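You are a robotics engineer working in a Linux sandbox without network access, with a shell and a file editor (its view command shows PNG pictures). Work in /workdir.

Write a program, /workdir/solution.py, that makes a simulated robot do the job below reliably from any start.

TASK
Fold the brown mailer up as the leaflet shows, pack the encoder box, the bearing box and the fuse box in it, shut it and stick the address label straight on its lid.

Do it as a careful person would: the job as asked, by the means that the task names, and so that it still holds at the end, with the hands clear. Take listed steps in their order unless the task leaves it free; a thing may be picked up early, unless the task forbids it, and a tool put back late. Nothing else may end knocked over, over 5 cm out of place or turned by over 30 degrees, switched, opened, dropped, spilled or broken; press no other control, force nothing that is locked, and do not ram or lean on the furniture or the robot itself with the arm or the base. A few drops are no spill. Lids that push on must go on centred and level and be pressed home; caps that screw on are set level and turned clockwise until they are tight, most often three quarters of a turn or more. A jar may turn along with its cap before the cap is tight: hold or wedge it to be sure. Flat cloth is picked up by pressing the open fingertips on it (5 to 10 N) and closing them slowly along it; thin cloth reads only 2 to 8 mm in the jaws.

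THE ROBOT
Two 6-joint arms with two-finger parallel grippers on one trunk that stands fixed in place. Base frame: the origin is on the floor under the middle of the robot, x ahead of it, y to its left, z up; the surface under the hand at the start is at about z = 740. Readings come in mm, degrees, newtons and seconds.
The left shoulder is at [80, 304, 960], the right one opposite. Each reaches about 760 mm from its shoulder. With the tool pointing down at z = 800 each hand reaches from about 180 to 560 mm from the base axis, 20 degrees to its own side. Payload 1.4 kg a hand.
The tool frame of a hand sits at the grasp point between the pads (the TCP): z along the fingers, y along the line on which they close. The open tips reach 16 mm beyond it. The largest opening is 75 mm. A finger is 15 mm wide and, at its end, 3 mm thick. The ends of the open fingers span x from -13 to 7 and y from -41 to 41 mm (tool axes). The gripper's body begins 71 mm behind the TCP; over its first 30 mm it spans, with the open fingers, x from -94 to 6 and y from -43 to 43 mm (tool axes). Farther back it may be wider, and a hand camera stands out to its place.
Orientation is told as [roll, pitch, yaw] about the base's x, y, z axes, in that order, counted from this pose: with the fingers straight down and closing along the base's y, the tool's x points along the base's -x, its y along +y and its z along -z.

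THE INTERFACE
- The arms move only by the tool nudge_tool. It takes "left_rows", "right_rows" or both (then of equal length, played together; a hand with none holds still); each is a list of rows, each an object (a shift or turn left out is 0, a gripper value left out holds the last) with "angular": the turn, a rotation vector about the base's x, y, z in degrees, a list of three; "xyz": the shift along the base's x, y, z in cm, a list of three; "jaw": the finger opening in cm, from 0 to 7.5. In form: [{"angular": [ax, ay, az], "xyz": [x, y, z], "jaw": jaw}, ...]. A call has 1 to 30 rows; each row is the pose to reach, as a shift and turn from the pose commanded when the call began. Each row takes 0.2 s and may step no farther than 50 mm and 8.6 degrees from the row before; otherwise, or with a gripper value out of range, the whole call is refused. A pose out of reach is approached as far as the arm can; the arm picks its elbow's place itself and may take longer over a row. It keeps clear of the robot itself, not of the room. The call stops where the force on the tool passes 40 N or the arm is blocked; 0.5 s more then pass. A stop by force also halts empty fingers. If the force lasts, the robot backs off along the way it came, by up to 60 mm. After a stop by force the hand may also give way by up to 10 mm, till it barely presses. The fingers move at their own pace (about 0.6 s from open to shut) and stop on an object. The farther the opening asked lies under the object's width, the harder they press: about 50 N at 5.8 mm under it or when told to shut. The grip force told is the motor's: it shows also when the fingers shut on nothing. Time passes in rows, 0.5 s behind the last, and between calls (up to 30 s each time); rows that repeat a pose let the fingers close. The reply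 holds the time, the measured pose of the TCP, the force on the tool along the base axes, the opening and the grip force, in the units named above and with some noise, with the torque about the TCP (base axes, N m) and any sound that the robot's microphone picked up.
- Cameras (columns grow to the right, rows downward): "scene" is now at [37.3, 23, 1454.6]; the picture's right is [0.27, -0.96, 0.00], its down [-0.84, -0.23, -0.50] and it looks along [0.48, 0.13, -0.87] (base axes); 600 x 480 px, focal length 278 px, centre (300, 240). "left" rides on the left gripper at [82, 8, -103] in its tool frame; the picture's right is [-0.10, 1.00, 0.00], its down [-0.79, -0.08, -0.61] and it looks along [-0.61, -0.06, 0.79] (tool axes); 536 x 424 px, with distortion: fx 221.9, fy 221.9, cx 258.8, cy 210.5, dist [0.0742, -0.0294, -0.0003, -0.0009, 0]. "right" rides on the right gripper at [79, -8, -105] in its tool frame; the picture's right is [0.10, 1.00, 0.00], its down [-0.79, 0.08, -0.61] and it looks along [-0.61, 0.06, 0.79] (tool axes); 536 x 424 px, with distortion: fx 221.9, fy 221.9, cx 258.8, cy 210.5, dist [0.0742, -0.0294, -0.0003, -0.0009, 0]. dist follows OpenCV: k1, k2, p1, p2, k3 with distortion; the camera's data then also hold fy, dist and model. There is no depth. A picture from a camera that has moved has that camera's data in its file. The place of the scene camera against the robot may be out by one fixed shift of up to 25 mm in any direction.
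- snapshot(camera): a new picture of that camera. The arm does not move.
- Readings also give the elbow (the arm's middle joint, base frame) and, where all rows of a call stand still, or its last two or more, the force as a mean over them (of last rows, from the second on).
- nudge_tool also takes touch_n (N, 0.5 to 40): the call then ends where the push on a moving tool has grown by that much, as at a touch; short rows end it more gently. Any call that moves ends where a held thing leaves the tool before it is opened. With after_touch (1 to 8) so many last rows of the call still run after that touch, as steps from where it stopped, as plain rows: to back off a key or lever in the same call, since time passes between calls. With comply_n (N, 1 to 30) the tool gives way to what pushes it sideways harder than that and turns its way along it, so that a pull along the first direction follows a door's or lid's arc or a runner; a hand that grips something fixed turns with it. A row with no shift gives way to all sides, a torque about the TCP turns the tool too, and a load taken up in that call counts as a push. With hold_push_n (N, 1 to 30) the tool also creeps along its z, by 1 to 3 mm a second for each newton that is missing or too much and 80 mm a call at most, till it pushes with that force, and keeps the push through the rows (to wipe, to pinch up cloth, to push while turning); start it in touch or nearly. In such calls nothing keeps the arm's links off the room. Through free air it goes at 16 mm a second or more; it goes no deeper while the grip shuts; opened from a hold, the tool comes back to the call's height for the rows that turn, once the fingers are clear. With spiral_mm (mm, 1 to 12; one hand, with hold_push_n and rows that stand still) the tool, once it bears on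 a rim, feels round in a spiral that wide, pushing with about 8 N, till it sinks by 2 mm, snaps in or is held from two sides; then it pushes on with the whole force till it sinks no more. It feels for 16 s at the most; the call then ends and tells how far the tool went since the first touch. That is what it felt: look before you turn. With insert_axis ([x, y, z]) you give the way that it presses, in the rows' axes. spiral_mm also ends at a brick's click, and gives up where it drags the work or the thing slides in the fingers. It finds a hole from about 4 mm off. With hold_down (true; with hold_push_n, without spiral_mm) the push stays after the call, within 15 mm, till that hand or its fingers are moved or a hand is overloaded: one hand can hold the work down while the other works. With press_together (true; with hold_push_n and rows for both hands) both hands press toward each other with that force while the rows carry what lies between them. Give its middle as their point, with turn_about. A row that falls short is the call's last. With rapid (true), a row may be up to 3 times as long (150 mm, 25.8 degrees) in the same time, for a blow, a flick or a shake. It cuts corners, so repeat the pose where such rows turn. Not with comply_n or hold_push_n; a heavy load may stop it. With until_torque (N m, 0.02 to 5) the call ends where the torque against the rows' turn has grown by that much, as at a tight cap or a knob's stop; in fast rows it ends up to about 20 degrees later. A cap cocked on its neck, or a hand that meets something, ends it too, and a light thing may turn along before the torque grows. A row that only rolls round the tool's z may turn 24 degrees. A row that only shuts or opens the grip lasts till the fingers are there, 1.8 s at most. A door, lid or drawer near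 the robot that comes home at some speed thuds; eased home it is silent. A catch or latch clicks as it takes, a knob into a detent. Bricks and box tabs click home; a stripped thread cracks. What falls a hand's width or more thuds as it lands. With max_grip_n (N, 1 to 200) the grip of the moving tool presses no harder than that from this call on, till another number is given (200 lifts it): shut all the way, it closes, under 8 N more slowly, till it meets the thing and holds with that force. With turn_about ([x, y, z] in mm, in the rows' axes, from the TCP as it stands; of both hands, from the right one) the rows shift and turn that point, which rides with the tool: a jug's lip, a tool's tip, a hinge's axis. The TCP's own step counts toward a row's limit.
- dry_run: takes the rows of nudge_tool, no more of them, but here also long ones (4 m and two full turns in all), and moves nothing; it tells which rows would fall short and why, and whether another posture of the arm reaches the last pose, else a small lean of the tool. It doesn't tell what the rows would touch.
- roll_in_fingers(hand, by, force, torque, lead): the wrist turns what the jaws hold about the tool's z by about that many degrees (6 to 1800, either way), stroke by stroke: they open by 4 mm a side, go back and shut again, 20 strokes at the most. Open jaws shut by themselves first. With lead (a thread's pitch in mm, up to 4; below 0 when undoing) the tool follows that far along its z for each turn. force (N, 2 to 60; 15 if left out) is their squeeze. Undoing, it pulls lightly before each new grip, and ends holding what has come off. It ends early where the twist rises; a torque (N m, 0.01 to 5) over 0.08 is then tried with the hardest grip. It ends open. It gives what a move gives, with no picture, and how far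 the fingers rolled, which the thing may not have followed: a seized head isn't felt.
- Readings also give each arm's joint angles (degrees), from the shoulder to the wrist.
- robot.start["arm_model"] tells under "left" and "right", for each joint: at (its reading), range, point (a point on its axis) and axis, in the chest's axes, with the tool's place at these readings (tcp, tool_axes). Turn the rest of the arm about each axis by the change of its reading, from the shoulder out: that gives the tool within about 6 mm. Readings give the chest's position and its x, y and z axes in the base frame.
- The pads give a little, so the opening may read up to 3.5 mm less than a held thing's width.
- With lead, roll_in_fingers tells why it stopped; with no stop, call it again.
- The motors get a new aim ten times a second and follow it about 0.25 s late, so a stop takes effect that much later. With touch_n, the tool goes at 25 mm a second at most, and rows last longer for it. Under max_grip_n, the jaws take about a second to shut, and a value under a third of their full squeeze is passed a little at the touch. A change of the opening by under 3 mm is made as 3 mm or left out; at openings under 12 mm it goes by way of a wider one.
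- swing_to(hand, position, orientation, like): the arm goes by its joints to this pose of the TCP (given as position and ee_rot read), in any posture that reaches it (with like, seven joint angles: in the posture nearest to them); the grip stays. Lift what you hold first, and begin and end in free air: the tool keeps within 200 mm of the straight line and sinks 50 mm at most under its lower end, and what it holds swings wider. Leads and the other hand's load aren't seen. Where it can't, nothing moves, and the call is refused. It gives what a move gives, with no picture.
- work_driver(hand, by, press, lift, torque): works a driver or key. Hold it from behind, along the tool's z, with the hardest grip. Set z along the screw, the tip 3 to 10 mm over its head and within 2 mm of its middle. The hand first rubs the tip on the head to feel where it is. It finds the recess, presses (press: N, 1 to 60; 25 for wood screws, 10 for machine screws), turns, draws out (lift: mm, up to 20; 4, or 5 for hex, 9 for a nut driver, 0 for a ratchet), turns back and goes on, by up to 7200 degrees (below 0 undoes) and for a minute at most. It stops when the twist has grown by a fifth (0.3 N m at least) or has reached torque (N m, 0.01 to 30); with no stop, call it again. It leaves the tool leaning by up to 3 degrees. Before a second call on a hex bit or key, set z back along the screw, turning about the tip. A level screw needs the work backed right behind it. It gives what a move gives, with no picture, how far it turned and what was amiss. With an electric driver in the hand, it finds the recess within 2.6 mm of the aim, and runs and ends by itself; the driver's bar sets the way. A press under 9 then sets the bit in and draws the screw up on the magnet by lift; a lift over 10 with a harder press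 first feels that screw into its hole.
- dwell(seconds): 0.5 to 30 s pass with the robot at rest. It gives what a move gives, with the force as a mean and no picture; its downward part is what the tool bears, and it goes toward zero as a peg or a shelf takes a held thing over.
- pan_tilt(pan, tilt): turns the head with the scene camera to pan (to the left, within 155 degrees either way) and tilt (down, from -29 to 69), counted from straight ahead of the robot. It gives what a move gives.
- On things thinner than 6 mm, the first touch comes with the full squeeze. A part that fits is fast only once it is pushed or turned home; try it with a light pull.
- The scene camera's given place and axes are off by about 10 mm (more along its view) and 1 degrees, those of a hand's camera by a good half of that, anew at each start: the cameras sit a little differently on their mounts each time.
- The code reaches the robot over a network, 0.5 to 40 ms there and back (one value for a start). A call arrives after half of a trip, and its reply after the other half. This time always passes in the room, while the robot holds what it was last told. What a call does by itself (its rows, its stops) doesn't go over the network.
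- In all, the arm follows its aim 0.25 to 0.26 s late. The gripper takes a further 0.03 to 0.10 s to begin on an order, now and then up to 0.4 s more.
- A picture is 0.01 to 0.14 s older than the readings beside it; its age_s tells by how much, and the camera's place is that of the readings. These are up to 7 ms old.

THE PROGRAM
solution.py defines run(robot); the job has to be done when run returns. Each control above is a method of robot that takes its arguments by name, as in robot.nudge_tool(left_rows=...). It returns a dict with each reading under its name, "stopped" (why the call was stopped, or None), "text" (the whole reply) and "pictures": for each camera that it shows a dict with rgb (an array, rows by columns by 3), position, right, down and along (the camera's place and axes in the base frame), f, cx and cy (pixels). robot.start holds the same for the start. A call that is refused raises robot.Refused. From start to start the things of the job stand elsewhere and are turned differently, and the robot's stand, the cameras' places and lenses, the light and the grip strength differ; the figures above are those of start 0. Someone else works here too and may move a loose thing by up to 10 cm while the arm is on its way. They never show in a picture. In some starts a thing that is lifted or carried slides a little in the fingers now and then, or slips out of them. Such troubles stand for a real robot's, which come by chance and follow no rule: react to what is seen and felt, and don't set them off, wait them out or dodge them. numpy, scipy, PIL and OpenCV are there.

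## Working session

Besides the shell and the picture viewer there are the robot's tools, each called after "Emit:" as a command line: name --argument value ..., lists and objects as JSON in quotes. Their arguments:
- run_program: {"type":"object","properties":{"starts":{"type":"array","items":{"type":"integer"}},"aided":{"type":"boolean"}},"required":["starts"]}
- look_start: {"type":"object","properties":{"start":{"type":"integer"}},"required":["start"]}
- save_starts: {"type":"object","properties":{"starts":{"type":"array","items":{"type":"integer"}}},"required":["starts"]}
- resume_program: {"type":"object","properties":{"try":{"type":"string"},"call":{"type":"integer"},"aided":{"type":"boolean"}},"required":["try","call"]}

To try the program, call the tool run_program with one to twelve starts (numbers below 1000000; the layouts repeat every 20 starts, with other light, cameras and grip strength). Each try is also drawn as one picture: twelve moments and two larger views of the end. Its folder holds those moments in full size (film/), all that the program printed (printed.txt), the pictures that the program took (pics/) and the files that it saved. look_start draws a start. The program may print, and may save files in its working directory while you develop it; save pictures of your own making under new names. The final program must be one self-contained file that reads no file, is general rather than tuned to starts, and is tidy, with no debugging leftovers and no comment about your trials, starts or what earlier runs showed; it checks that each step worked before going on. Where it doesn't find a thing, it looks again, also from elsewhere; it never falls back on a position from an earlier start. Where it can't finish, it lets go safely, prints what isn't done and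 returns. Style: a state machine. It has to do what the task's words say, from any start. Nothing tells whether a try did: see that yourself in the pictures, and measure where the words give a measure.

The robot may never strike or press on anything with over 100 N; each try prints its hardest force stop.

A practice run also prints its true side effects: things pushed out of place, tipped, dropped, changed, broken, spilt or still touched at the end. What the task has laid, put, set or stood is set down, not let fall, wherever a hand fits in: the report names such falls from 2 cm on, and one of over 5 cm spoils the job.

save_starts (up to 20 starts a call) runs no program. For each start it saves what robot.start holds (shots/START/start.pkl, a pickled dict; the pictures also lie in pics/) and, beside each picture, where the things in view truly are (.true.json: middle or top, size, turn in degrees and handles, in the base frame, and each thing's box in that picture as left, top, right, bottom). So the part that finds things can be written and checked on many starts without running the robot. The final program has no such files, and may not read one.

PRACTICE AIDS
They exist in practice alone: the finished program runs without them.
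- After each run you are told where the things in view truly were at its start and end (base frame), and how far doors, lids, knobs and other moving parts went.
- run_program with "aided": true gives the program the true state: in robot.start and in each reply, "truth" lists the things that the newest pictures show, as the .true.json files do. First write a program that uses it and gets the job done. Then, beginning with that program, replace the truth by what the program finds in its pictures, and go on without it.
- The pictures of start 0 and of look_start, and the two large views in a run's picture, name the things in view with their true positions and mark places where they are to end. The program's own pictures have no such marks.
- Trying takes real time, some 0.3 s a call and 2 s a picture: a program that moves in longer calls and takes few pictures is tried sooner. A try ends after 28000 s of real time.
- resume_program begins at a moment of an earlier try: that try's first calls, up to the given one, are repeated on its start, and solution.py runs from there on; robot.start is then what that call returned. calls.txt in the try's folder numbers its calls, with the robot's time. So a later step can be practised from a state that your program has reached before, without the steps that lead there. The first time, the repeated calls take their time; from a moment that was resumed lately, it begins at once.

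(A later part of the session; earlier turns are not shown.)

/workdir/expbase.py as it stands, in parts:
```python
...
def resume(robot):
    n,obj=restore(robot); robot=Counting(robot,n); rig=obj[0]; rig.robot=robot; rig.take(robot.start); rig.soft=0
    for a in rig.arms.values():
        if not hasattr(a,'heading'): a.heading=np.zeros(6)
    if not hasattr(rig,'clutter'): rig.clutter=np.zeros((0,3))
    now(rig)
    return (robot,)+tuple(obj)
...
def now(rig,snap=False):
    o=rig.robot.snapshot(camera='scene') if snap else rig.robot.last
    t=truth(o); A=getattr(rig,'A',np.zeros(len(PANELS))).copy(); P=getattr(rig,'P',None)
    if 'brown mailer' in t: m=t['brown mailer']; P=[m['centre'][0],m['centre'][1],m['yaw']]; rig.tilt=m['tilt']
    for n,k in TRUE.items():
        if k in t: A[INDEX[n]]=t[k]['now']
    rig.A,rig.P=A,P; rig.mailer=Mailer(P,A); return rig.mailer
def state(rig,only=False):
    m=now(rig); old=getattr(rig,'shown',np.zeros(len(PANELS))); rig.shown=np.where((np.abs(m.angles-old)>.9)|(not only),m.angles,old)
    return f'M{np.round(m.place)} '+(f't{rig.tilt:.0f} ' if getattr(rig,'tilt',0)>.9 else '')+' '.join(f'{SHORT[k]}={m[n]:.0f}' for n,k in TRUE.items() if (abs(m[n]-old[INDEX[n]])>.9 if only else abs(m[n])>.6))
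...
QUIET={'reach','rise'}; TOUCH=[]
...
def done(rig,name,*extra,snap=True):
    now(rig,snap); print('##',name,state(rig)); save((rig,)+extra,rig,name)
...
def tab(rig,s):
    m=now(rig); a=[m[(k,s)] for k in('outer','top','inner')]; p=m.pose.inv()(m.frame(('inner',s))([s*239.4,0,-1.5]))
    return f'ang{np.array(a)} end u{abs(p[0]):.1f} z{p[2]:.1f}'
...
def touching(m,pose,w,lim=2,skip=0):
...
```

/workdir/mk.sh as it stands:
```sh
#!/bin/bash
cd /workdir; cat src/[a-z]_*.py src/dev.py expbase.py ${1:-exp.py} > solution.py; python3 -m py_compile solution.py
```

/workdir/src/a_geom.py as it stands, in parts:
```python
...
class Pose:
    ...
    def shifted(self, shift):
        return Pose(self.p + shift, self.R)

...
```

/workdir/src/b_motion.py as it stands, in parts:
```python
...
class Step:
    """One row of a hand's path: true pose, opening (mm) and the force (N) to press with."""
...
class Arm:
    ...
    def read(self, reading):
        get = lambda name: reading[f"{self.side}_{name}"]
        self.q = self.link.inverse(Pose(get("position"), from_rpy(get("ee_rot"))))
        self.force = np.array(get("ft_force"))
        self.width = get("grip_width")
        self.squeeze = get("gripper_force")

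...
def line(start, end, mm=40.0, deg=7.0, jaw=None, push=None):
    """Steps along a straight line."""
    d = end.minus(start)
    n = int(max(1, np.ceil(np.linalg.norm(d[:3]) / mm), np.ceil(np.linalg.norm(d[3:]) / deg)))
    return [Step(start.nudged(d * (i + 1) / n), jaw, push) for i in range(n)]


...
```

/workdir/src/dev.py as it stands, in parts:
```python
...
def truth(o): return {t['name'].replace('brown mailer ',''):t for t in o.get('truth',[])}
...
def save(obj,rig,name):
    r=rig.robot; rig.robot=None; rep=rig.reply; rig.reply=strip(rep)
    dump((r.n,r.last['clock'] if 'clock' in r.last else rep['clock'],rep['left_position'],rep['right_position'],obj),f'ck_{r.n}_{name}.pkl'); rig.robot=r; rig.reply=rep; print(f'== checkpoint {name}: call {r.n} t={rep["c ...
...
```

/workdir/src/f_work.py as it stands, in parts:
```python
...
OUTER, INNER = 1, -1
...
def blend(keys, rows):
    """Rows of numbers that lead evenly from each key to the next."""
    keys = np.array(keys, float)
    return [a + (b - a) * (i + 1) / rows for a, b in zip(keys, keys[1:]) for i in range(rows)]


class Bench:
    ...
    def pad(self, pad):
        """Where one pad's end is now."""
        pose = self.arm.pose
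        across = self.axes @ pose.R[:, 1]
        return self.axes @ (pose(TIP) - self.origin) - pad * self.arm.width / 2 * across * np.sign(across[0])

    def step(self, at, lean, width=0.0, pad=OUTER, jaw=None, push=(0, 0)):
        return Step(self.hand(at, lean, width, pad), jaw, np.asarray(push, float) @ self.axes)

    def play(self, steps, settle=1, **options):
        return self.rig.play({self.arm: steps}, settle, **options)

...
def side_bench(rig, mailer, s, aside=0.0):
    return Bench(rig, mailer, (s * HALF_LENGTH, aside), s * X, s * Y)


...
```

```bash
cd /workdir; cat > exp.py <<'E'
def main(robot):
    robot,rig,*_=resume(robot); L,R=rig.left,rig.right; s=1
    QUIET.update(['main','sh','enter']); nm='right wall top'
    bench = side_bench(rig, now(rig), s, 5*s)
    def sh(t,steps,settle=1,**k):
        bench.play(steps,settle,**k); o=robot.last; seen=nm in truth(o)
        if not seen:
            for c in('right','scene'):
                if nm in truth(robot.snapshot(camera=c)): seen=c; break
        print(robot.n,t,seen,f'in{bench.pad(INNER)} w{L.width:.1f} sq{L.squeeze:.0f}',tab(rig,s),state(rig,1),touching(rig.mailer,L.pose,L.width,1))
    up = lambda inward, z, lean, width: bench.step((inward, z), lean, width, INNER, jaw=width)
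    K=[(31,47,10,38),(38,33,5,45),(35,20,2,42),(31,11,2,38)]
    sh('A',[up(*r) for r in blend(K,3)],2)
    save((rig,),rig,'A')
    at = lambda inward, z, w: bench.step((inward, z), 0, w, jaw=w)
    sh('B',[at(-4,10,w) for w in(32,26,21)])
    sh('C',[at(-2,10,w) for w in(16,16)])
    sh('D',[at(-1.5,10,w) for w in(12,12)])
    sh('E',[at(-1.5,10,w) for w in(8,8,8)])
    bench.play([Step(bench.arm.pose, 30)] * 2,max_grip_n=200); sh('off',line(L.goal,L.goal.shifted(Z*95),mm=20))
    done(rig,'closed')
E
./mk.sh
```

```text
(no output)
```

Emit:
resume_program --try "112_start4" --call 205 --aided true

```text
start 4: the program ran to its end; ended at 389 s after 9 calls; force stops 0; side effects: parcel left side is still touched; parcel left inner is still touched; picture: runs/113_start4/film.png
truly, at the start (base frame, mm): brown mailer middle [381.0, 39.0, 741.0], turned -94.0 degrees; encoder box middle [578.0, 373.0, 748.0], turned 28.0 degrees; brown mailer inside top [385.0, 39.0, 743.0], turned -94.0 degrees; bearing box middle [576.0, 457.0, 748.0], turned 180.0 degrees; fuse box middle [517.0, 258.0, 748.0], turned -120.0 degrees; address label middle [377.0, -287.0, 815.0], turned -67.0 degrees; label feeder middle [420.0, -268.0, 777.0], turned -67.0 degrees; brown mailer right inner wall middle [368.0, -165.0, 741.0], turned to -0.0 degrees (shut 90.0, open 0.0); brown mailer right wall top middle [371.0, -126.0, 741.0], turned to -0.0 degrees (shut 90.0, open 0.0); brown mailer right outer wall middle [373.0, -86.0, 741.0], turned to -0.0 degrees (shut 90.0, open 0.0); brown mailer right front ear middle [293.0, -61.0, 741.0], turned to -0.0 degrees (shut 90.0, open 0.0); brown mailer right back ear middle [456.0, -71.0, 741.0], turned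 to 0.0 degrees (shut 90.0, open 0.0); brown mailer left inner wall middle [394.0, 242.0, 741.0], turned to -0.0 degrees (shut 90.0, open 0.0); brown mailer right lid wing middle [537.0, -74.0, 741.0], turned to 0.0 degrees (shut 90.0, open 0.0)
truly, at the end (base frame, mm): brown mailer middle [408.0, 87.0, 742.0], turned 91.0 degrees; encoder box middle [578.0, 373.0, 748.0], turned 28.0 degrees; brown mailer inside top [404.0, 86.0, 743.0], turned 91.0 degrees; bearing box middle [576.0, 457.0, 748.0], turned 180.0 degrees; brown mailer left wall top middle [409.0, 2.0, 815.0], turned to 84.3 degrees (shut 90.0, open 0.0); brown mailer left inner wall middle [409.0, 5.0, 780.0], turned to 96.1 degrees (shut 90.0, open 0.0); brown mailer left outer wall middle [409.0, -2.0, 778.0], turned to 90.0 degrees (shut 90.0, open 0.0); brown mailer right wall top middle [406.0, 173.0, 816.0], turned to 71.5 degrees (shut 90.0, open 0.0); brown mailer left back ear middle [356.0, 1.0, 781.0], turned to 89.5 degrees (shut 90.0, open 0.0); brown mailer left front ear middle [466.0, 2.0, 781.0], turned to 89.5 degrees (shut 90.0, open 0.0); brown mailer right inner wall middle [406.0, 169.0, 781.0], turned to 107.3 degrees (shut 90.0, open 0.0); brown mailer right outer wall middle [406.0, 176.0, 778.0], turned to 88.5 degrees (shut 90.0, open 0.0); brown mailer right back ear middle [354.0, 171.0, 781.0], turned to 88.3 degrees (shut 90.0, open 0.0); brown mailer right front ear middle [463.0, 173.0, 781.0], turned to 88.2 degrees (shut 90.0, open 0.0); brown mailer back wall middle [338.0, 85.0, 770.0], turned to 51.0 degrees (shut 90.0, open 0.0); brown mailer front wall middle [480.0, 88.0, 767.0], turned to 45.2 degrees (shut 90.0, open 0.0)
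truly, parts that move: brown mailer right inner wall turns from 90 (shut) to 0 (open) degrees: -0 at the start, -0 to 108.9 on the way, 107.3 at the end; brown mailer right wall top turns from 90 (shut) to 0 (open) degrees: -0 at the start, -0.3 to 127.8 on the way, 71.5 at the end; brown mailer right outer wall turns from 90 (shut) to 0 (open) degrees: -0 at the start, -0.1 to 104.9 on the way, 88.5 at the end; brown mailer right front ear turns from 90 (shut) to 0 (open) degrees: -0 at the start, -0 to 110.8 on the way, 88.2 at the end; brown mailer right back ear turns from 90 (shut) to 0 (open) degrees: 0 at the start, 0 to 114.1 on the way, 88.3 at the end; brown mailer left inner wall turns from 90 (shut) to 0 (open) degrees: -0 at the start, -0 to 97.3 on the way, 96.1 at the end; brown mailer right lid wing turns from 90 (shut) to 0 (open) degrees: 0 at the start, 0 to 0.3 on the way, 0.3 at the end; brown mailer left wall top turns from 90 (shut) to 0 (open) degrees: 83.2 at the start, 83.2 to 84.5 on the way, 84.3 at the end
restored /workdir/runs/112_start4/ck_205_curled.pkl 0.3
206 A True in[35.5 14.1] w39.0 sq0 ang[ 86.5 127.8  25.1] end u50.7 z6.1 M[407.  88.  91.] Rt=128 Ri=25 f-:Ri0@[8,-18,16] f+:Ro0@[-49,18,-45] f+:Rt0@[-45,18,-45]
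== checkpoint A: call 206 t=379.5
207 B True in[22.3 15.1] w23.8 sq25 ang[87.  96.1 69.7] end u64.0 z2.9 M[407.  88.  91.] t1 Lfe=91 Lbe=91 Rt=96 Ri=70 f-:Ri0@[-12,-10,15] f+:Ro-1@[7,12,-43] f+:Rt-1@[7,12,-43]
call cut short: stopped in row 2 (left hand): the held thing left the tool; the commanded pose is now the measured one []
209 C True in[14.2 14.3] w15.1 sq8 ang[87.9 74.7 99.7] end u74.7 z2.9 M[407.  87.  91.] Li=96 Lfe=90 Lbe=90 Ro=88 Rt=75 Ri=100 Rfe=88 Rbe=88 f-:Ri-0@[3,-6,14] f+:Ro-1@[-49,7,-43] f+:Rt-1@[-45,7,-43]
210 D True in[12.1 14. ] w12.4 sq8 ang[ 89.   70.7 106.1] end u77.8 z2.8 M[407.  87.  91.] Ro=89 Rt=71 Ri=106 Rfe=89 f-:Ri-0@[8,-5,13] f+:Ro-1@[-49,5,-43] f+:Rt-1@[-45,5,-43]
211 E True in[ 8.9 13.7] w8.4 sq50 ang[ 89.2  71.3 108.9] end u82.0 z2.5 M[408.  86.  91.] Ri=109 f-:Rt-1@[-46,-3,-45] f-:Ri-1@[-8,-3,13] f+:Ro-1@[6,3,-44] f+:Rt-1@[6,3,-43]
213 off True in[ 20.  110.7] w30.4 sq0 ang[ 88.5  71.5 107.3] end u80.3 z2.6 M[408.  87.  91.] Ri=107 
## closed M[408.  87.  91.] F=45 B=51 T=20 Lo=90 Lt=84 Li=96 Lfe=90 Lbe=90 Ro=88 Rt=72 Ri=107 Rfe=88 Rbe=88
== checkpoint closed: call 214 t=388.8
```

```bash
cd /workdir; python3 - <<'E'
s=open('exp.py').read()
i=s.index("    up = lambda")
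s=s[:i]+'''    at = lambda z, f: bench.step((2, z), 0, 0, jaw=0, push=(0,-f))
    sh('A',line(L.goal,at(84,0).pose,mm=12,jaw=0),2)
    for f in(3,7,12,18): sh('F%d'%f,[at(74,f)]*2); print(L.force)
    sh('off',line(L.goal,L.goal.shifted(Z*50),mm=20))
    done(rig,'closed')
'''
open('exp.py','w').write(s)
E
./mk.sh
```

```text
(no output)
```

Emit:
resume_program --try "113_start4" --call 214 --aided true

```text
start 4: the program ran to its end; ended at 397 s after 7 calls; force stops 0; side effects: parcel left side is still touched; parcel left inner is still touched; picture: runs/114_start4/film.png
truly, at the start (base frame, mm): brown mailer middle [381.0, 39.0, 741.0], turned -94.0 degrees; encoder box middle [578.0, 373.0, 748.0], turned 28.0 degrees; brown mailer inside top [385.0, 39.0, 743.0], turned -94.0 degrees; bearing box middle [576.0, 457.0, 748.0], turned 180.0 degrees; fuse box middle [517.0, 258.0, 748.0], turned -120.0 degrees; address label middle [377.0, -287.0, 815.0], turned -67.0 degrees; label feeder middle [420.0, -268.0, 777.0], turned -67.0 degrees; brown mailer right inner wall middle [368.0, -165.0, 741.0], turned to -0.0 degrees (shut 90.0, open 0.0); brown mailer right wall top middle [371.0, -126.0, 741.0], turned to -0.0 degrees (shut 90.0, open 0.0); brown mailer right outer wall middle [373.0, -86.0, 741.0], turned to -0.0 degrees (shut 90.0, open 0.0); brown mailer right front ear middle [293.0, -61.0, 741.0], turned to -0.0 degrees (shut 90.0, open 0.0); brown mailer right back ear middle [456.0, -71.0, 741.0], turned to 0.0 degrees (shut 90.0, open 0.0); brown mailer left inner wall middle [394.0, 242.0, 741.0], turned to -0.0 degrees (shut 90.0, open 0.0); brown mailer right lid wing middle [537.0, -74.0, 741.0],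 turned to 0.0 degrees (shut 90.0, open 0.0)
truly, at the end (base frame, mm): brown mailer middle [408.0, 87.0, 742.0], turned 91.0 degrees; encoder box middle [578.0, 373.0, 748.0], turned 28.0 degrees; brown mailer inside top [404.0, 87.0, 743.0], turned 91.0 degrees; bearing box middle [576.0, 457.0, 748.0], turned 180.0 degrees; brown mailer left wall top middle [409.0, 2.0, 815.0], turned to 84.3 degrees (shut 90.0, open 0.0); brown mailer left inner wall middle [409.0, 5.0, 780.0], turned to 96.1 degrees (shut 90.0, open 0.0); brown mailer left outer wall middle [409.0, -2.0, 778.0], turned to 90.0 degrees (shut 90.0, open 0.0); brown mailer left back ear middle [357.0, 1.0, 781.0], turned to 89.5 degrees (shut 90.0, open 0.0); brown mailer left front ear middle [466.0, 3.0, 781.0], turned to 89.5 degrees (shut 90.0, open 0.0); brown mailer right wall top middle [406.0, 174.0, 816.0], turned to 72.2 degrees (shut 90.0, open 0.0); brown mailer right inner wall middle [406.0, 169.0, 781.0], turned to 106.2 degrees (shut 90.0, open 0.0); brown mailer right outer wall middle [406.0, 176.0, 778.0], turned to 88.2 degrees (shut 90.0, open 0.0); brown mailer right back ear middle [353.0, 171.0, 781.0], turned to 88.1 degrees (shut 90.0, open 0.0); brown mailer back wall middle [338.0, 85.0, 770.0], turned to 51.0 degrees (shut 90.0, open 0.0); brown mailer front wall middle [479.0, 88.0, 767.0], turned to 45.2 degrees (shut 90.0, open 0.0); brown mailer right front ear middle [462.0, 173.0, 781.0], turned to 88.0 degrees (shut 90.0, open 0.0)
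truly, parts that move: brown mailer right inner wall turns from 90 (shut) to 0 (open) degrees: -0 at the start, -0 to 108.9 on the way, 106.2 at the end; brown mailer right wall top turns from 90 (shut) to 0 (open) degrees: -0 at the start, -0 to 127.8 on the way, 72.2 at the end; brown mailer right outer wall turns from 90 (shut) to 0 (open) degrees: -0 at the start, -0 to 89.2 on the way, 88.2 at the end; brown mailer right front ear turns from 90 (shut) to 0 (open) degrees: -0 at the start, -0 to 88.8 on the way, 88 at the end; brown mailer right back ear turns from 90 (shut) to 0 (open) degrees: 0 at the start, 0 to 88.8 on the way, 88.1 at the end; brown mailer left inner wall turns from 90 (shut) to 0 (open) degrees: -0 at the start, -0 to 96.9 on the way, 96.1 at the end; brown mailer right lid wing turns from 90 (shut) to 0 (open) degrees: 0 at the start, 0 to 0.3 on the way, 0.3 at the end; brown mailer left wall top turns from 90 (shut) to 0 (open) degrees: 83.6 at the start, 83.6 to 84.5 on the way, 84.3 at the end
restored /workdir/runs/113_start4/ck_214_closed.pkl 0.4
215 A True in[ 3.  84.2] w0.0 sq41 ang[ 88.5  71.6 107.1] end u80.1 z2.6 M[408.  87.  91.]  
216 F3 True in[ 3.1 76.3] w0.0 sq41 ang[ 88.4  72.  106.6] end u80.0 z2.6 M[408.  87.  91.]  f-:Rt-1@[6,-1,17] f-:Ri-1@[6,-1,17] f+:Rt-0@[4,0,17] f+:Ri-0@[-6,-1,17]
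[ 0.9 -0.5  4.9]
217 F7 True in[ 2.8 76.4] w0.0 sq42 ang[ 88.4  72.2 106.4] end u80.0 z2.6 M[408.  87.  91.]  f-:Rt-0@[6,-2,17] f-:Ri-0@[6,-2,17] f+:Rt0@[4,-1,18] f+:Ri0@[-6,-2,17]
[ 2.8 -0.9  9.2]
218 F12 True in[ 2.4 76.8] w0.0 sq41 ang[ 88.3  72.4 106.1] end u79.9 z2.6 M[407.  87.  91.] Rt=72 Ri=106 f-:Rt0@[7,-2,18] f-:Ri0@[7,-2,18] f+:Rt0@[7,-2,18] f+:Ri0@[7,-2,18]
[ 2.8  0.3 14. ]
219 F18 True in[ 2.2 77.4] w0.0 sq42 ang[ 88.3  72.7 105.8] end u79.9 z2.5 M[407.  87.  91.]  f-:Rt1@[7,-2,18] f-:Ri1@[7,-2,18] f+:Rt1@[7,-2,18] f+:Ri1@[7,-2,18]
[ 2.4 -0.1 19.6]
220 off True in[  1.9 125.4] w0.0 sq41 ang[ 88.2  72.2 106.2] end u79.8 z2.6 M[408.  87.  91.]  
## closed M[408.  87.  91.] F=45 B=51 T=20 Lo=90 Lt=84 Li=96 Lfe=90 Lbe=90 Ro=88 Rt=72 Ri=106 Rfe=88 Rbe=88
== checkpoint closed: call 221 t=396.6
```

```bash
cd /workdir && ls && cat mk.sh && wc -l src/*.py expbase.py
```

```text
__pycache__
cal1.pkl
cal1.py
cal2.py
cal3.pkl
cal3.py
cal4.py
cal5.py
cam.py
exp.py
expbase.py
fit0.py
kin.py
lay.py
lib0.py
mk.sh
old
p.sh
pics
runs
shots
solution.py
src
start0
t1.py
t2.py
t3.py
t4.py
t5.py
t6.py
t7.py
v
vt.py
#!/bin/bash
cd /workdir; cat src/[a-z]_*.py src/dev.py expbase.py ${1:-exp.py} > solution.py; python3 -m py_compile solution.py
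  197 src/a_geom.py
  275 src/b_motion.py
   89 src/c_camera.py
  180 src/d_mailer.py
   44 src/dev.py
  142 src/e_fit.py
  266 src/f_work.py
   56 src/g_plan.py
  110 expbase.py
 1359 total
```

```bash
cd /workdir && cat src/f_work.py
```

```text
# ------------------------------------------------------- working on the card

TIP = np.array([1.0, 0, 16])        # the middle of the fingers' ends
OUTER, INNER = 1, -1
CREASE = 0.6                        # N mm with which each millimetre of a crease resists


def ray(angle):
    """The direction of a flap that is bent by this angle, as (inward, up)."""
    return np.array([-cosd(angle), sind(angle)])


def blend(keys, rows):
    """Rows of numbers that lead evenly from each key to the next."""
    keys = np.array(keys, float)
    return [a + (b - a) * (i + 1) / rows for a, b in zip(keys, keys[1:]) for i in range(rows)]


class Bench:
    """One hand's work across a crease of the mailer, told as (inward, up) from a point on the crease.

    The fingers close in that plane. The hand is the one whose camera then faces the robot."""

    def __init__(self, rig, mailer, hinge, out, camera_side):
        self.rig, self.origin = rig, mailer.pose([*hinge, -CARD / 2])
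        self.axes = np.array([-mailer.pose.R @ out, Z])
        self.camera_side = mailer.pose.R @ camera_side
        self.arm, self.other = (rig.left, rig.right)[::1 if np.cross(out, camera_side)[2] > 0 else -1]

    def hand(self, at, lean, width=0.0, pad=OUTER):
        """The tool's pose with one pad's end at a point and the hand's top leaning outward."""
        R = tool_axes(np.array([sind(lean), -cosd(lean)]) @ self.axes, self.camera_side)
        middle = np.asarray(at) + pad * width / 2 * np.array([cosd(lean), sind(lean)])
        return Pose(self.origin + middle @ self.axes - R @ TIP, R)

    def pad(self, pad):
        """Where one pad's end is now."""
        pose = self.arm.pose
        across = self.axes @ pose.R[:, 1]
        return self.axes @ (pose(TIP) - self.origin) - pad * self.arm.width / 2 * across * np.sign(across[0])

    def step(self, at, lean, width=0.0, pad=OUTER, jaw=None, push=(0, 0)):
        return Step(self.hand(at, lean, width, pad), jaw, np.asarray(push, float) @ self.axes)

    def play(self, steps, settle=1, **options):
        return self.rig.play({self.arm: steps}, settle, **options)

    def enter(self, step, drop=30, jaw=0):
        above = step.pose.shifted(Z * drop)
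        self.rig.reach(self.arm, above, jaw)
        self.play(line(above, step.pose, mm=12))

    def rise(self, height=40):
        self.play(line(self.arm.goal, self.arm.goal.shifted(Z * height), mm=20), 0)

    def hold(self, inward, lean, aside=0.0, force=18):
        """The other hand presses the card down with its closed fingers, leaning away."""
        pose = self.hand((inward, CARD / 2), -lean).shifted(self.camera_side * aside)
        self.rig.reach(self.other, pose.shifted(Z * 25), 0)
        steps = line(pose.shifted(Z * 25), pose.shifted(-3 * Z), mm=8)
        self.rig.play({self.other: steps + [Step(steps[-1].pose, push=-Z * force * k) for k in (0.5, 1)]}, 1)

    def let_go(self):
        pose = self.other.pose
        self.rig.play({self.other: [Step(pose)] + line(pose, pose.shifted(Z * 30))})

    def crack(self, length, width, tilt=42, force=22):
        """Breaks a flat crease: one pad takes the flap's edge, the other presses inside the crease, the hand tips inward."""
        table = -CARD / 2
        outer = lambda gap, lean=7, up=0, **how: self.step((-length - gap, table + up), lean, width, **how)
        self.enter(outer(8, up=12), jaw=width)
        self.play(line(self.arm.goal, outer(8).pose, mm=5) + [outer(8, push=(0, -3))]
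                  + [outer(gap, push=(2.5, -2.5)) for gap in (4, 0, -3, -4)])
        gap = -length - self.pad(OUTER)[0]
        self.play([outer(gap, lean, push=(0, -force * k)) for lean, k in ((5, 0.15), (3, 0.2), (2.3, 0.35), (2.3, 0.5))])
        at = np.array([self.pad(INNER)[0], CARD / 2])
        inner = lambda lean, width, k, jaw=None, off=(0, 0): self.step(at + off, lean, width, INNER, jaw, (0, -force * k))
        self.play([inner(2.3, width, 0.7, width - 4), inner(1.3, width - 1, 1), inner(0.3, width - 1, 1),
                   inner(-0.7, width - 2, 1, width - 11)], 2, max_grip_n=8)
        at[0], held = self.pad(INNER)[0], self.arm.width
        self.play([inner(-lean, held, 1) for lean in np.linspace(3, tilt, round(tilt / 3.5))])
        loose = min(self.arm.width + 3.5, 75)
        self.play([inner(-tilt, self.arm.width, 0.35)], 0)
        self.play([inner(-tilt, loose, 0.2, loose), inner(-tilt, loose, 0, off=(0, 2)), inner(-tilt, loose, 0, off=(-2, 6))]
                  + [inner(-tilt + 4 * i, loose, 0, off=(-2 - 2 * i, 6 + 13 * i)) for i in (1, 2, 3)], 0, max_grip_n=200)

    def behind(self, angle, radius, lean, push=0.0, base=(0, 0)):
        """The closed fingers' ends on the back of a flap."""
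        at = base + ray(angle) * radius - ray(angle + 90) * (CARD / 2 + 3)
        return self.step(np.maximum(at, [-999, 2.5]), lean, jaw=0, push=ray(angle + 90) * push)

    def sweep(self, keys, crease, rows=5):
        """Turns a cracked flap with the closed fingers; the keys are (angle, radius, lean)."""
        self.enter(self.behind(*keys[0]))
        rows = np.array([keys[0]] + blend(keys, rows))
        self.play([self.behind(*row, 1.2 * CREASE * crease / row[1] * (row[0] > last[0])) for last, row in zip(rows, rows[1:])])


def bench_for(rig, mailer, flap):
    """The bench at a flap's crease, the flap's length and the opening that spans it."""
    kind, s, e = (*flap, 0, 0)[:3] if isinstance(flap, tuple) else (flap, 1, 0)
    hinge, out, camera_side, length, width = {
        "wing": ((s * WING_HINGE, 170.5), s * X, -Y, 63.7, 69),
        "ear": ((s * EAR_HINGE, e * 80), s * X, -Y, 41.7, 52),
        "inner": ((s * INNER_HINGE, -24), s * X, s * Y, 71.3, 74),
        "tuck": ((-15, TUCK_HINGE), Y, -X, 65.9, 70),
        "wall": ((-30, s * HALF_DEPTH), s * Y, -X, 72.5, 75)}[kind]
    return Bench(rig, mailer, hinge, out, camera_side), length, width


def crack(rig, mailer, flap, swap):
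    bench, length, width = bench_for(rig, mailer, flap)
    if swap:
        bench.arm = bench.other
    bench.crack(length, width, 27 if "inner" in flap else 42)


def fold_tuck(rig, mailer):
    bench = bench_for(rig, mailer, "tuck")[0]
    bench.hold(72, 36)
    bench.sweep([(0, 84, 40), (0, 50, 40), (45, 48, 40), (90, 44, 40), (135, 38, 36), (178, 32, 34)], 144)
    bench.play([bench.behind(180, 32, 34, 7)], 2)
    bench.play([bench.behind(*row) for row in blend([(180, 32, 34), (130, 36, 34), (80, 42, 35)], 4)], 0)
    bench.rise()
    bench.let_go()


def raise_back(rig, mailer):
    """Gets under the cracked tuck flap and lifts the lid by it, which bends the back wall's crease."""
    bench = Bench(rig, mailer, (-15, HALF_DEPTH), Y, -X)
    bench.hold(74, 42)
    bench.sweep([(0, 245, 40), (0, 204, 40), (20, 209, 40), (50, 209, 42), (80, 185, 42), (105, 130, 40), (131, 105, 36)], 170)
    bench.play([bench.behind(*row) for row in blend([(131, 105, 36), (90, 130, 42), (58, 190, 42), (48, 240, 42)], 3)], 0)
    bench.let_go()


def raise_front(rig, mailer, top=116):
    bench = bench_for(rig, mailer, ("wall", -1))[0]
    bench.hold(48, 18)
    bench.sweep([(0, 90, 40), (0, 60, 40), (45, 58, 42), (85, 56, 42), (top, 56, 36)], 170)
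    bench.play([bench.behind(*row) for row in blend([(top, 56, 36), (80, 58, 42), (45, 66, 42), (35, 90, 42)], 3)], 0)
    bench.rise()
    bench.let_go()


def pinch_front(rig, mailer, arm):
    """Takes the leaning front wall between the fingers and sets it upright."""
    bench = bench_for(rig, mailer, ("wall", -1))[0]
    bench.arm, angle = arm, mailer["wall", -1]
    at = lambda angle, lean, width: bench.step(ray(angle) * 38, lean, jaw=width)
    bench.enter(at(angle, 10, 60), drop=60, jaw=60)
    bench.play([at(*row) for row in blend([(angle, 10, 60), (80, 10, 8), (80, 10, 0)], 4)], 2)
    bench.play([Step(at(a, 90 - a, 0).pose.shifted(-5 * Z), push=-3 * Z) for a in (83, 87, 90)])
    return bench


def carry(rig, arm, start, end):
    """Slides the mailer, which the hand holds, from one pose to another."""
    grip, way = start.inv() * arm.goal, end.minus(start)
    n = int(max(abs(way[5]) / 6, np.linalg.norm(way[:3]) / 20)) + 1
    rig.play({arm: [Step(start.nudged(way * (k + 1) / n) * grip) for k in range(n)]}, 1)


def drop_front(rig, mailer, arm, angle=50):
    bench = bench_for(rig, mailer, ("wall", -1))[0]
    bench.arm = arm
    bench.play([bench.step(ray(a) * 33, 0, jaw=width) for a, width in blend([(90, 0), (80, 25), (angle, 70)], 3)])
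    bench.rise(70)


def side_bench(rig, mailer, s, aside=0.0):
    return Bench(rig, mailer, (s * HALF_LENGTH, aside), s * X, s * Y)


def ear_path(mailer, s, e):
    """The steps that bring the closed fingers behind an ear, turn it inward and take them away again."""
    ear, wall = ("ear", s, e), ("wall", e)
    outward, behind_wall = mailer.pose.R @ (s * X), mailer.pose.R @ (e * Y)
    R = tool_axes(-sind(41) * outward - cosd(41) * Z, Z)

    def behind(angle, radius=28, gap=0.0, load=1.0):
        risen = load * np.interp(angle, (0, 15, 60, 105), (0, 1, 0.9, 0.1)) * np.clip(78 - mailer[wall], 0, 24)
        frame = mailer.bent({wall: mailer[wall] + risen, ear: angle}).frame(ear)
        normal = frame.R[:, 2]
        gap += CARD + np.abs(normal @ R[:, :2]) @ [8, 3]
        at = frame([s * (EAR_HINGE + radius), e * (HALF_DEPTH + 38), -gap])
        return Step(Pose(at - R @ TIP, R), 0, 1.5 * load * min(angle / 15, 1) * normal)

    start = behind(0, 32).pose.shifted(24 * behind_wall)
    beside = start.shifted(40 * outward + 25 * Z)
    off = behind(50, 30, 6, 0.3).pose
    return ([Step(beside)] + line(beside, start, mm=15),
            line(start, behind(0).pose, mm=10) + [behind(angle) for angle in np.linspace(7, 112, 16)],
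            [behind(angle, load=0.6) for angle in (95, 78, 60)] + line(off, off.shifted(45 * outward + 25 * Z), mm=18))


def fold_ear(rig, mailer, s, e):
    """Pokes an ear of the leaning front or back wall inward from behind; the wall rises under the push."""
    entry, push, back = ear_path(mailer, s, e)
    rig.reach(rig.left, entry[0].pose, 0)
    rig.play({rig.left: entry[1:]}, 1)
    rig.play({rig.left: push}, 1)
    rig.play({rig.left: back})


def curl_side(rig, mailer, s):
    """Lifts a side by its cracked inner wall, then pushes it over just behind its top, which breaks that crease too.

    The finger slides toward the top only while the side is slack: under load it would fold the inner wall alone."""
    bench = side_bench(rig, mailer, s, 5 * s)

    def behind(outer, top, inner, radius, width=0.0, force=0.0):
        angle = outer + top + inner
        normal = ray(angle + 90)
        at = WALL * ray(outer) + 7 * ray(outer + top) + radius * ray(angle) - normal * (1.5 + 3 * abs(sind(angle + 43)))
        return bench.step(np.maximum(at, [-999, 1.5]), 43, width, INNER, width, normal * force)

    lift = [(0, 0, 0, 88, 0, 0), (0, 0, 0, 60, 0, 0), (15, 4, 15, 58, 0, 0.4), (42, 6, 19, 58, 0, 0.5), (74, 8, 22, 59, 0, 0.6)]
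    deeper = [lift[-1], (44, 0, 10, 55, 0, 0), (46, 0, 10, 19, 0, 0)]
    over = [deeper[-1], (66, 3, 13, 19, 20, 0.3), (87, 5, 17, 20, 46, 0.5), (99, 9, 22, 22, 48, 0.5)]
    bench.enter(behind(*lift[0]))
    for keys in (lift, deeper, over):
        bench.play([behind(*row) for row in blend(keys, 4)])
    down = [(24, 92, 43, 48), (39, 78, 35, 54), (34, 62, 20, 46), (31, 47, 10, 38)]
    for k in range(3): bench.play([bench.step((inward, up), lean, width, INNER, width) for inward, up, lean, width in blend(down[k:k+2], 3)])
    return bench


def seat_tab(bench):
    def on(radius, lean, width, push=0):
        return bench.step(ray(90 - lean) * radius - ray(180 - lean) * CARD / 2, lean, width, jaw=width, push=(0, -push))

    for keys, rows in (([(41, 10, 38), (27, 10, 37), (21, 10, 29), (19, 10, 21)], 2),
                       ([(19, 10, 21), (19, -6, 21)], 4), ([(19, -6, 21), (21, 6, 21), (21, 6, 15)], 3),
                       ([(21, 6, 15), (21, -2, 15)], 3)):
        bench.play([on(*row) for row in blend(keys, rows)])
    bench.play([on(19, 0, 11, 2), on(16, 0, 11, 3), on(13, 0, 11, 4)], 2)
    bench.play([Step(bench.arm.pose, 30)] * 2)
    bench.rise(95)


def wall_grip(s, camera_side, aside=0.0):
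    """The tool's pose, in the mailer's frame, with the fingers on either side of a locked side wall."""
    R = tool_axes(-Z, camera_side * Y)
    return Pose([s * (HALF_LENGTH - 0.5), aside, 45] - R @ TIP, R)


def take_wall(rig, arm, pose):
    rig.reach(arm, pose.shifted(55 * Z), 44)
    rig.play({arm: line(arm.goal, pose, mm=14) + [Step(pose, 20), Step(pose, 14)]})
    rig.play({arm: [Step(pose, 0)]}, 2, max_grip_n=25)


def leave_wall(rig, arm):
    pose = arm.goal
    rig.play({arm: [Step(pose, 34)] * 2 + line(pose, pose.shifted(55 * Z), mm=18)}, max_grip_n=200)


def lift_over(rig, arm, start, end, height):
    """Carries the mailer, which the hand holds, through the air from one pose to another."""
    grip, way = start.inv() * arm.goal, end.minus(start)
    n = int(max(abs(way[5]) / 7, np.linalg.norm(way[:3]) / 25)) + 1
    poses = [(start.nudged(way * k / n) * grip).shifted(height * Z) for k in range(n + 1)]
    rig.play({arm: line(arm.goal, poses[0], mm=20) + [Step(pose) for pose in poses[1:]]}, 1)
    rig.play({arm: line(poses[-1], end * grip, mm=15)}, 1)
```

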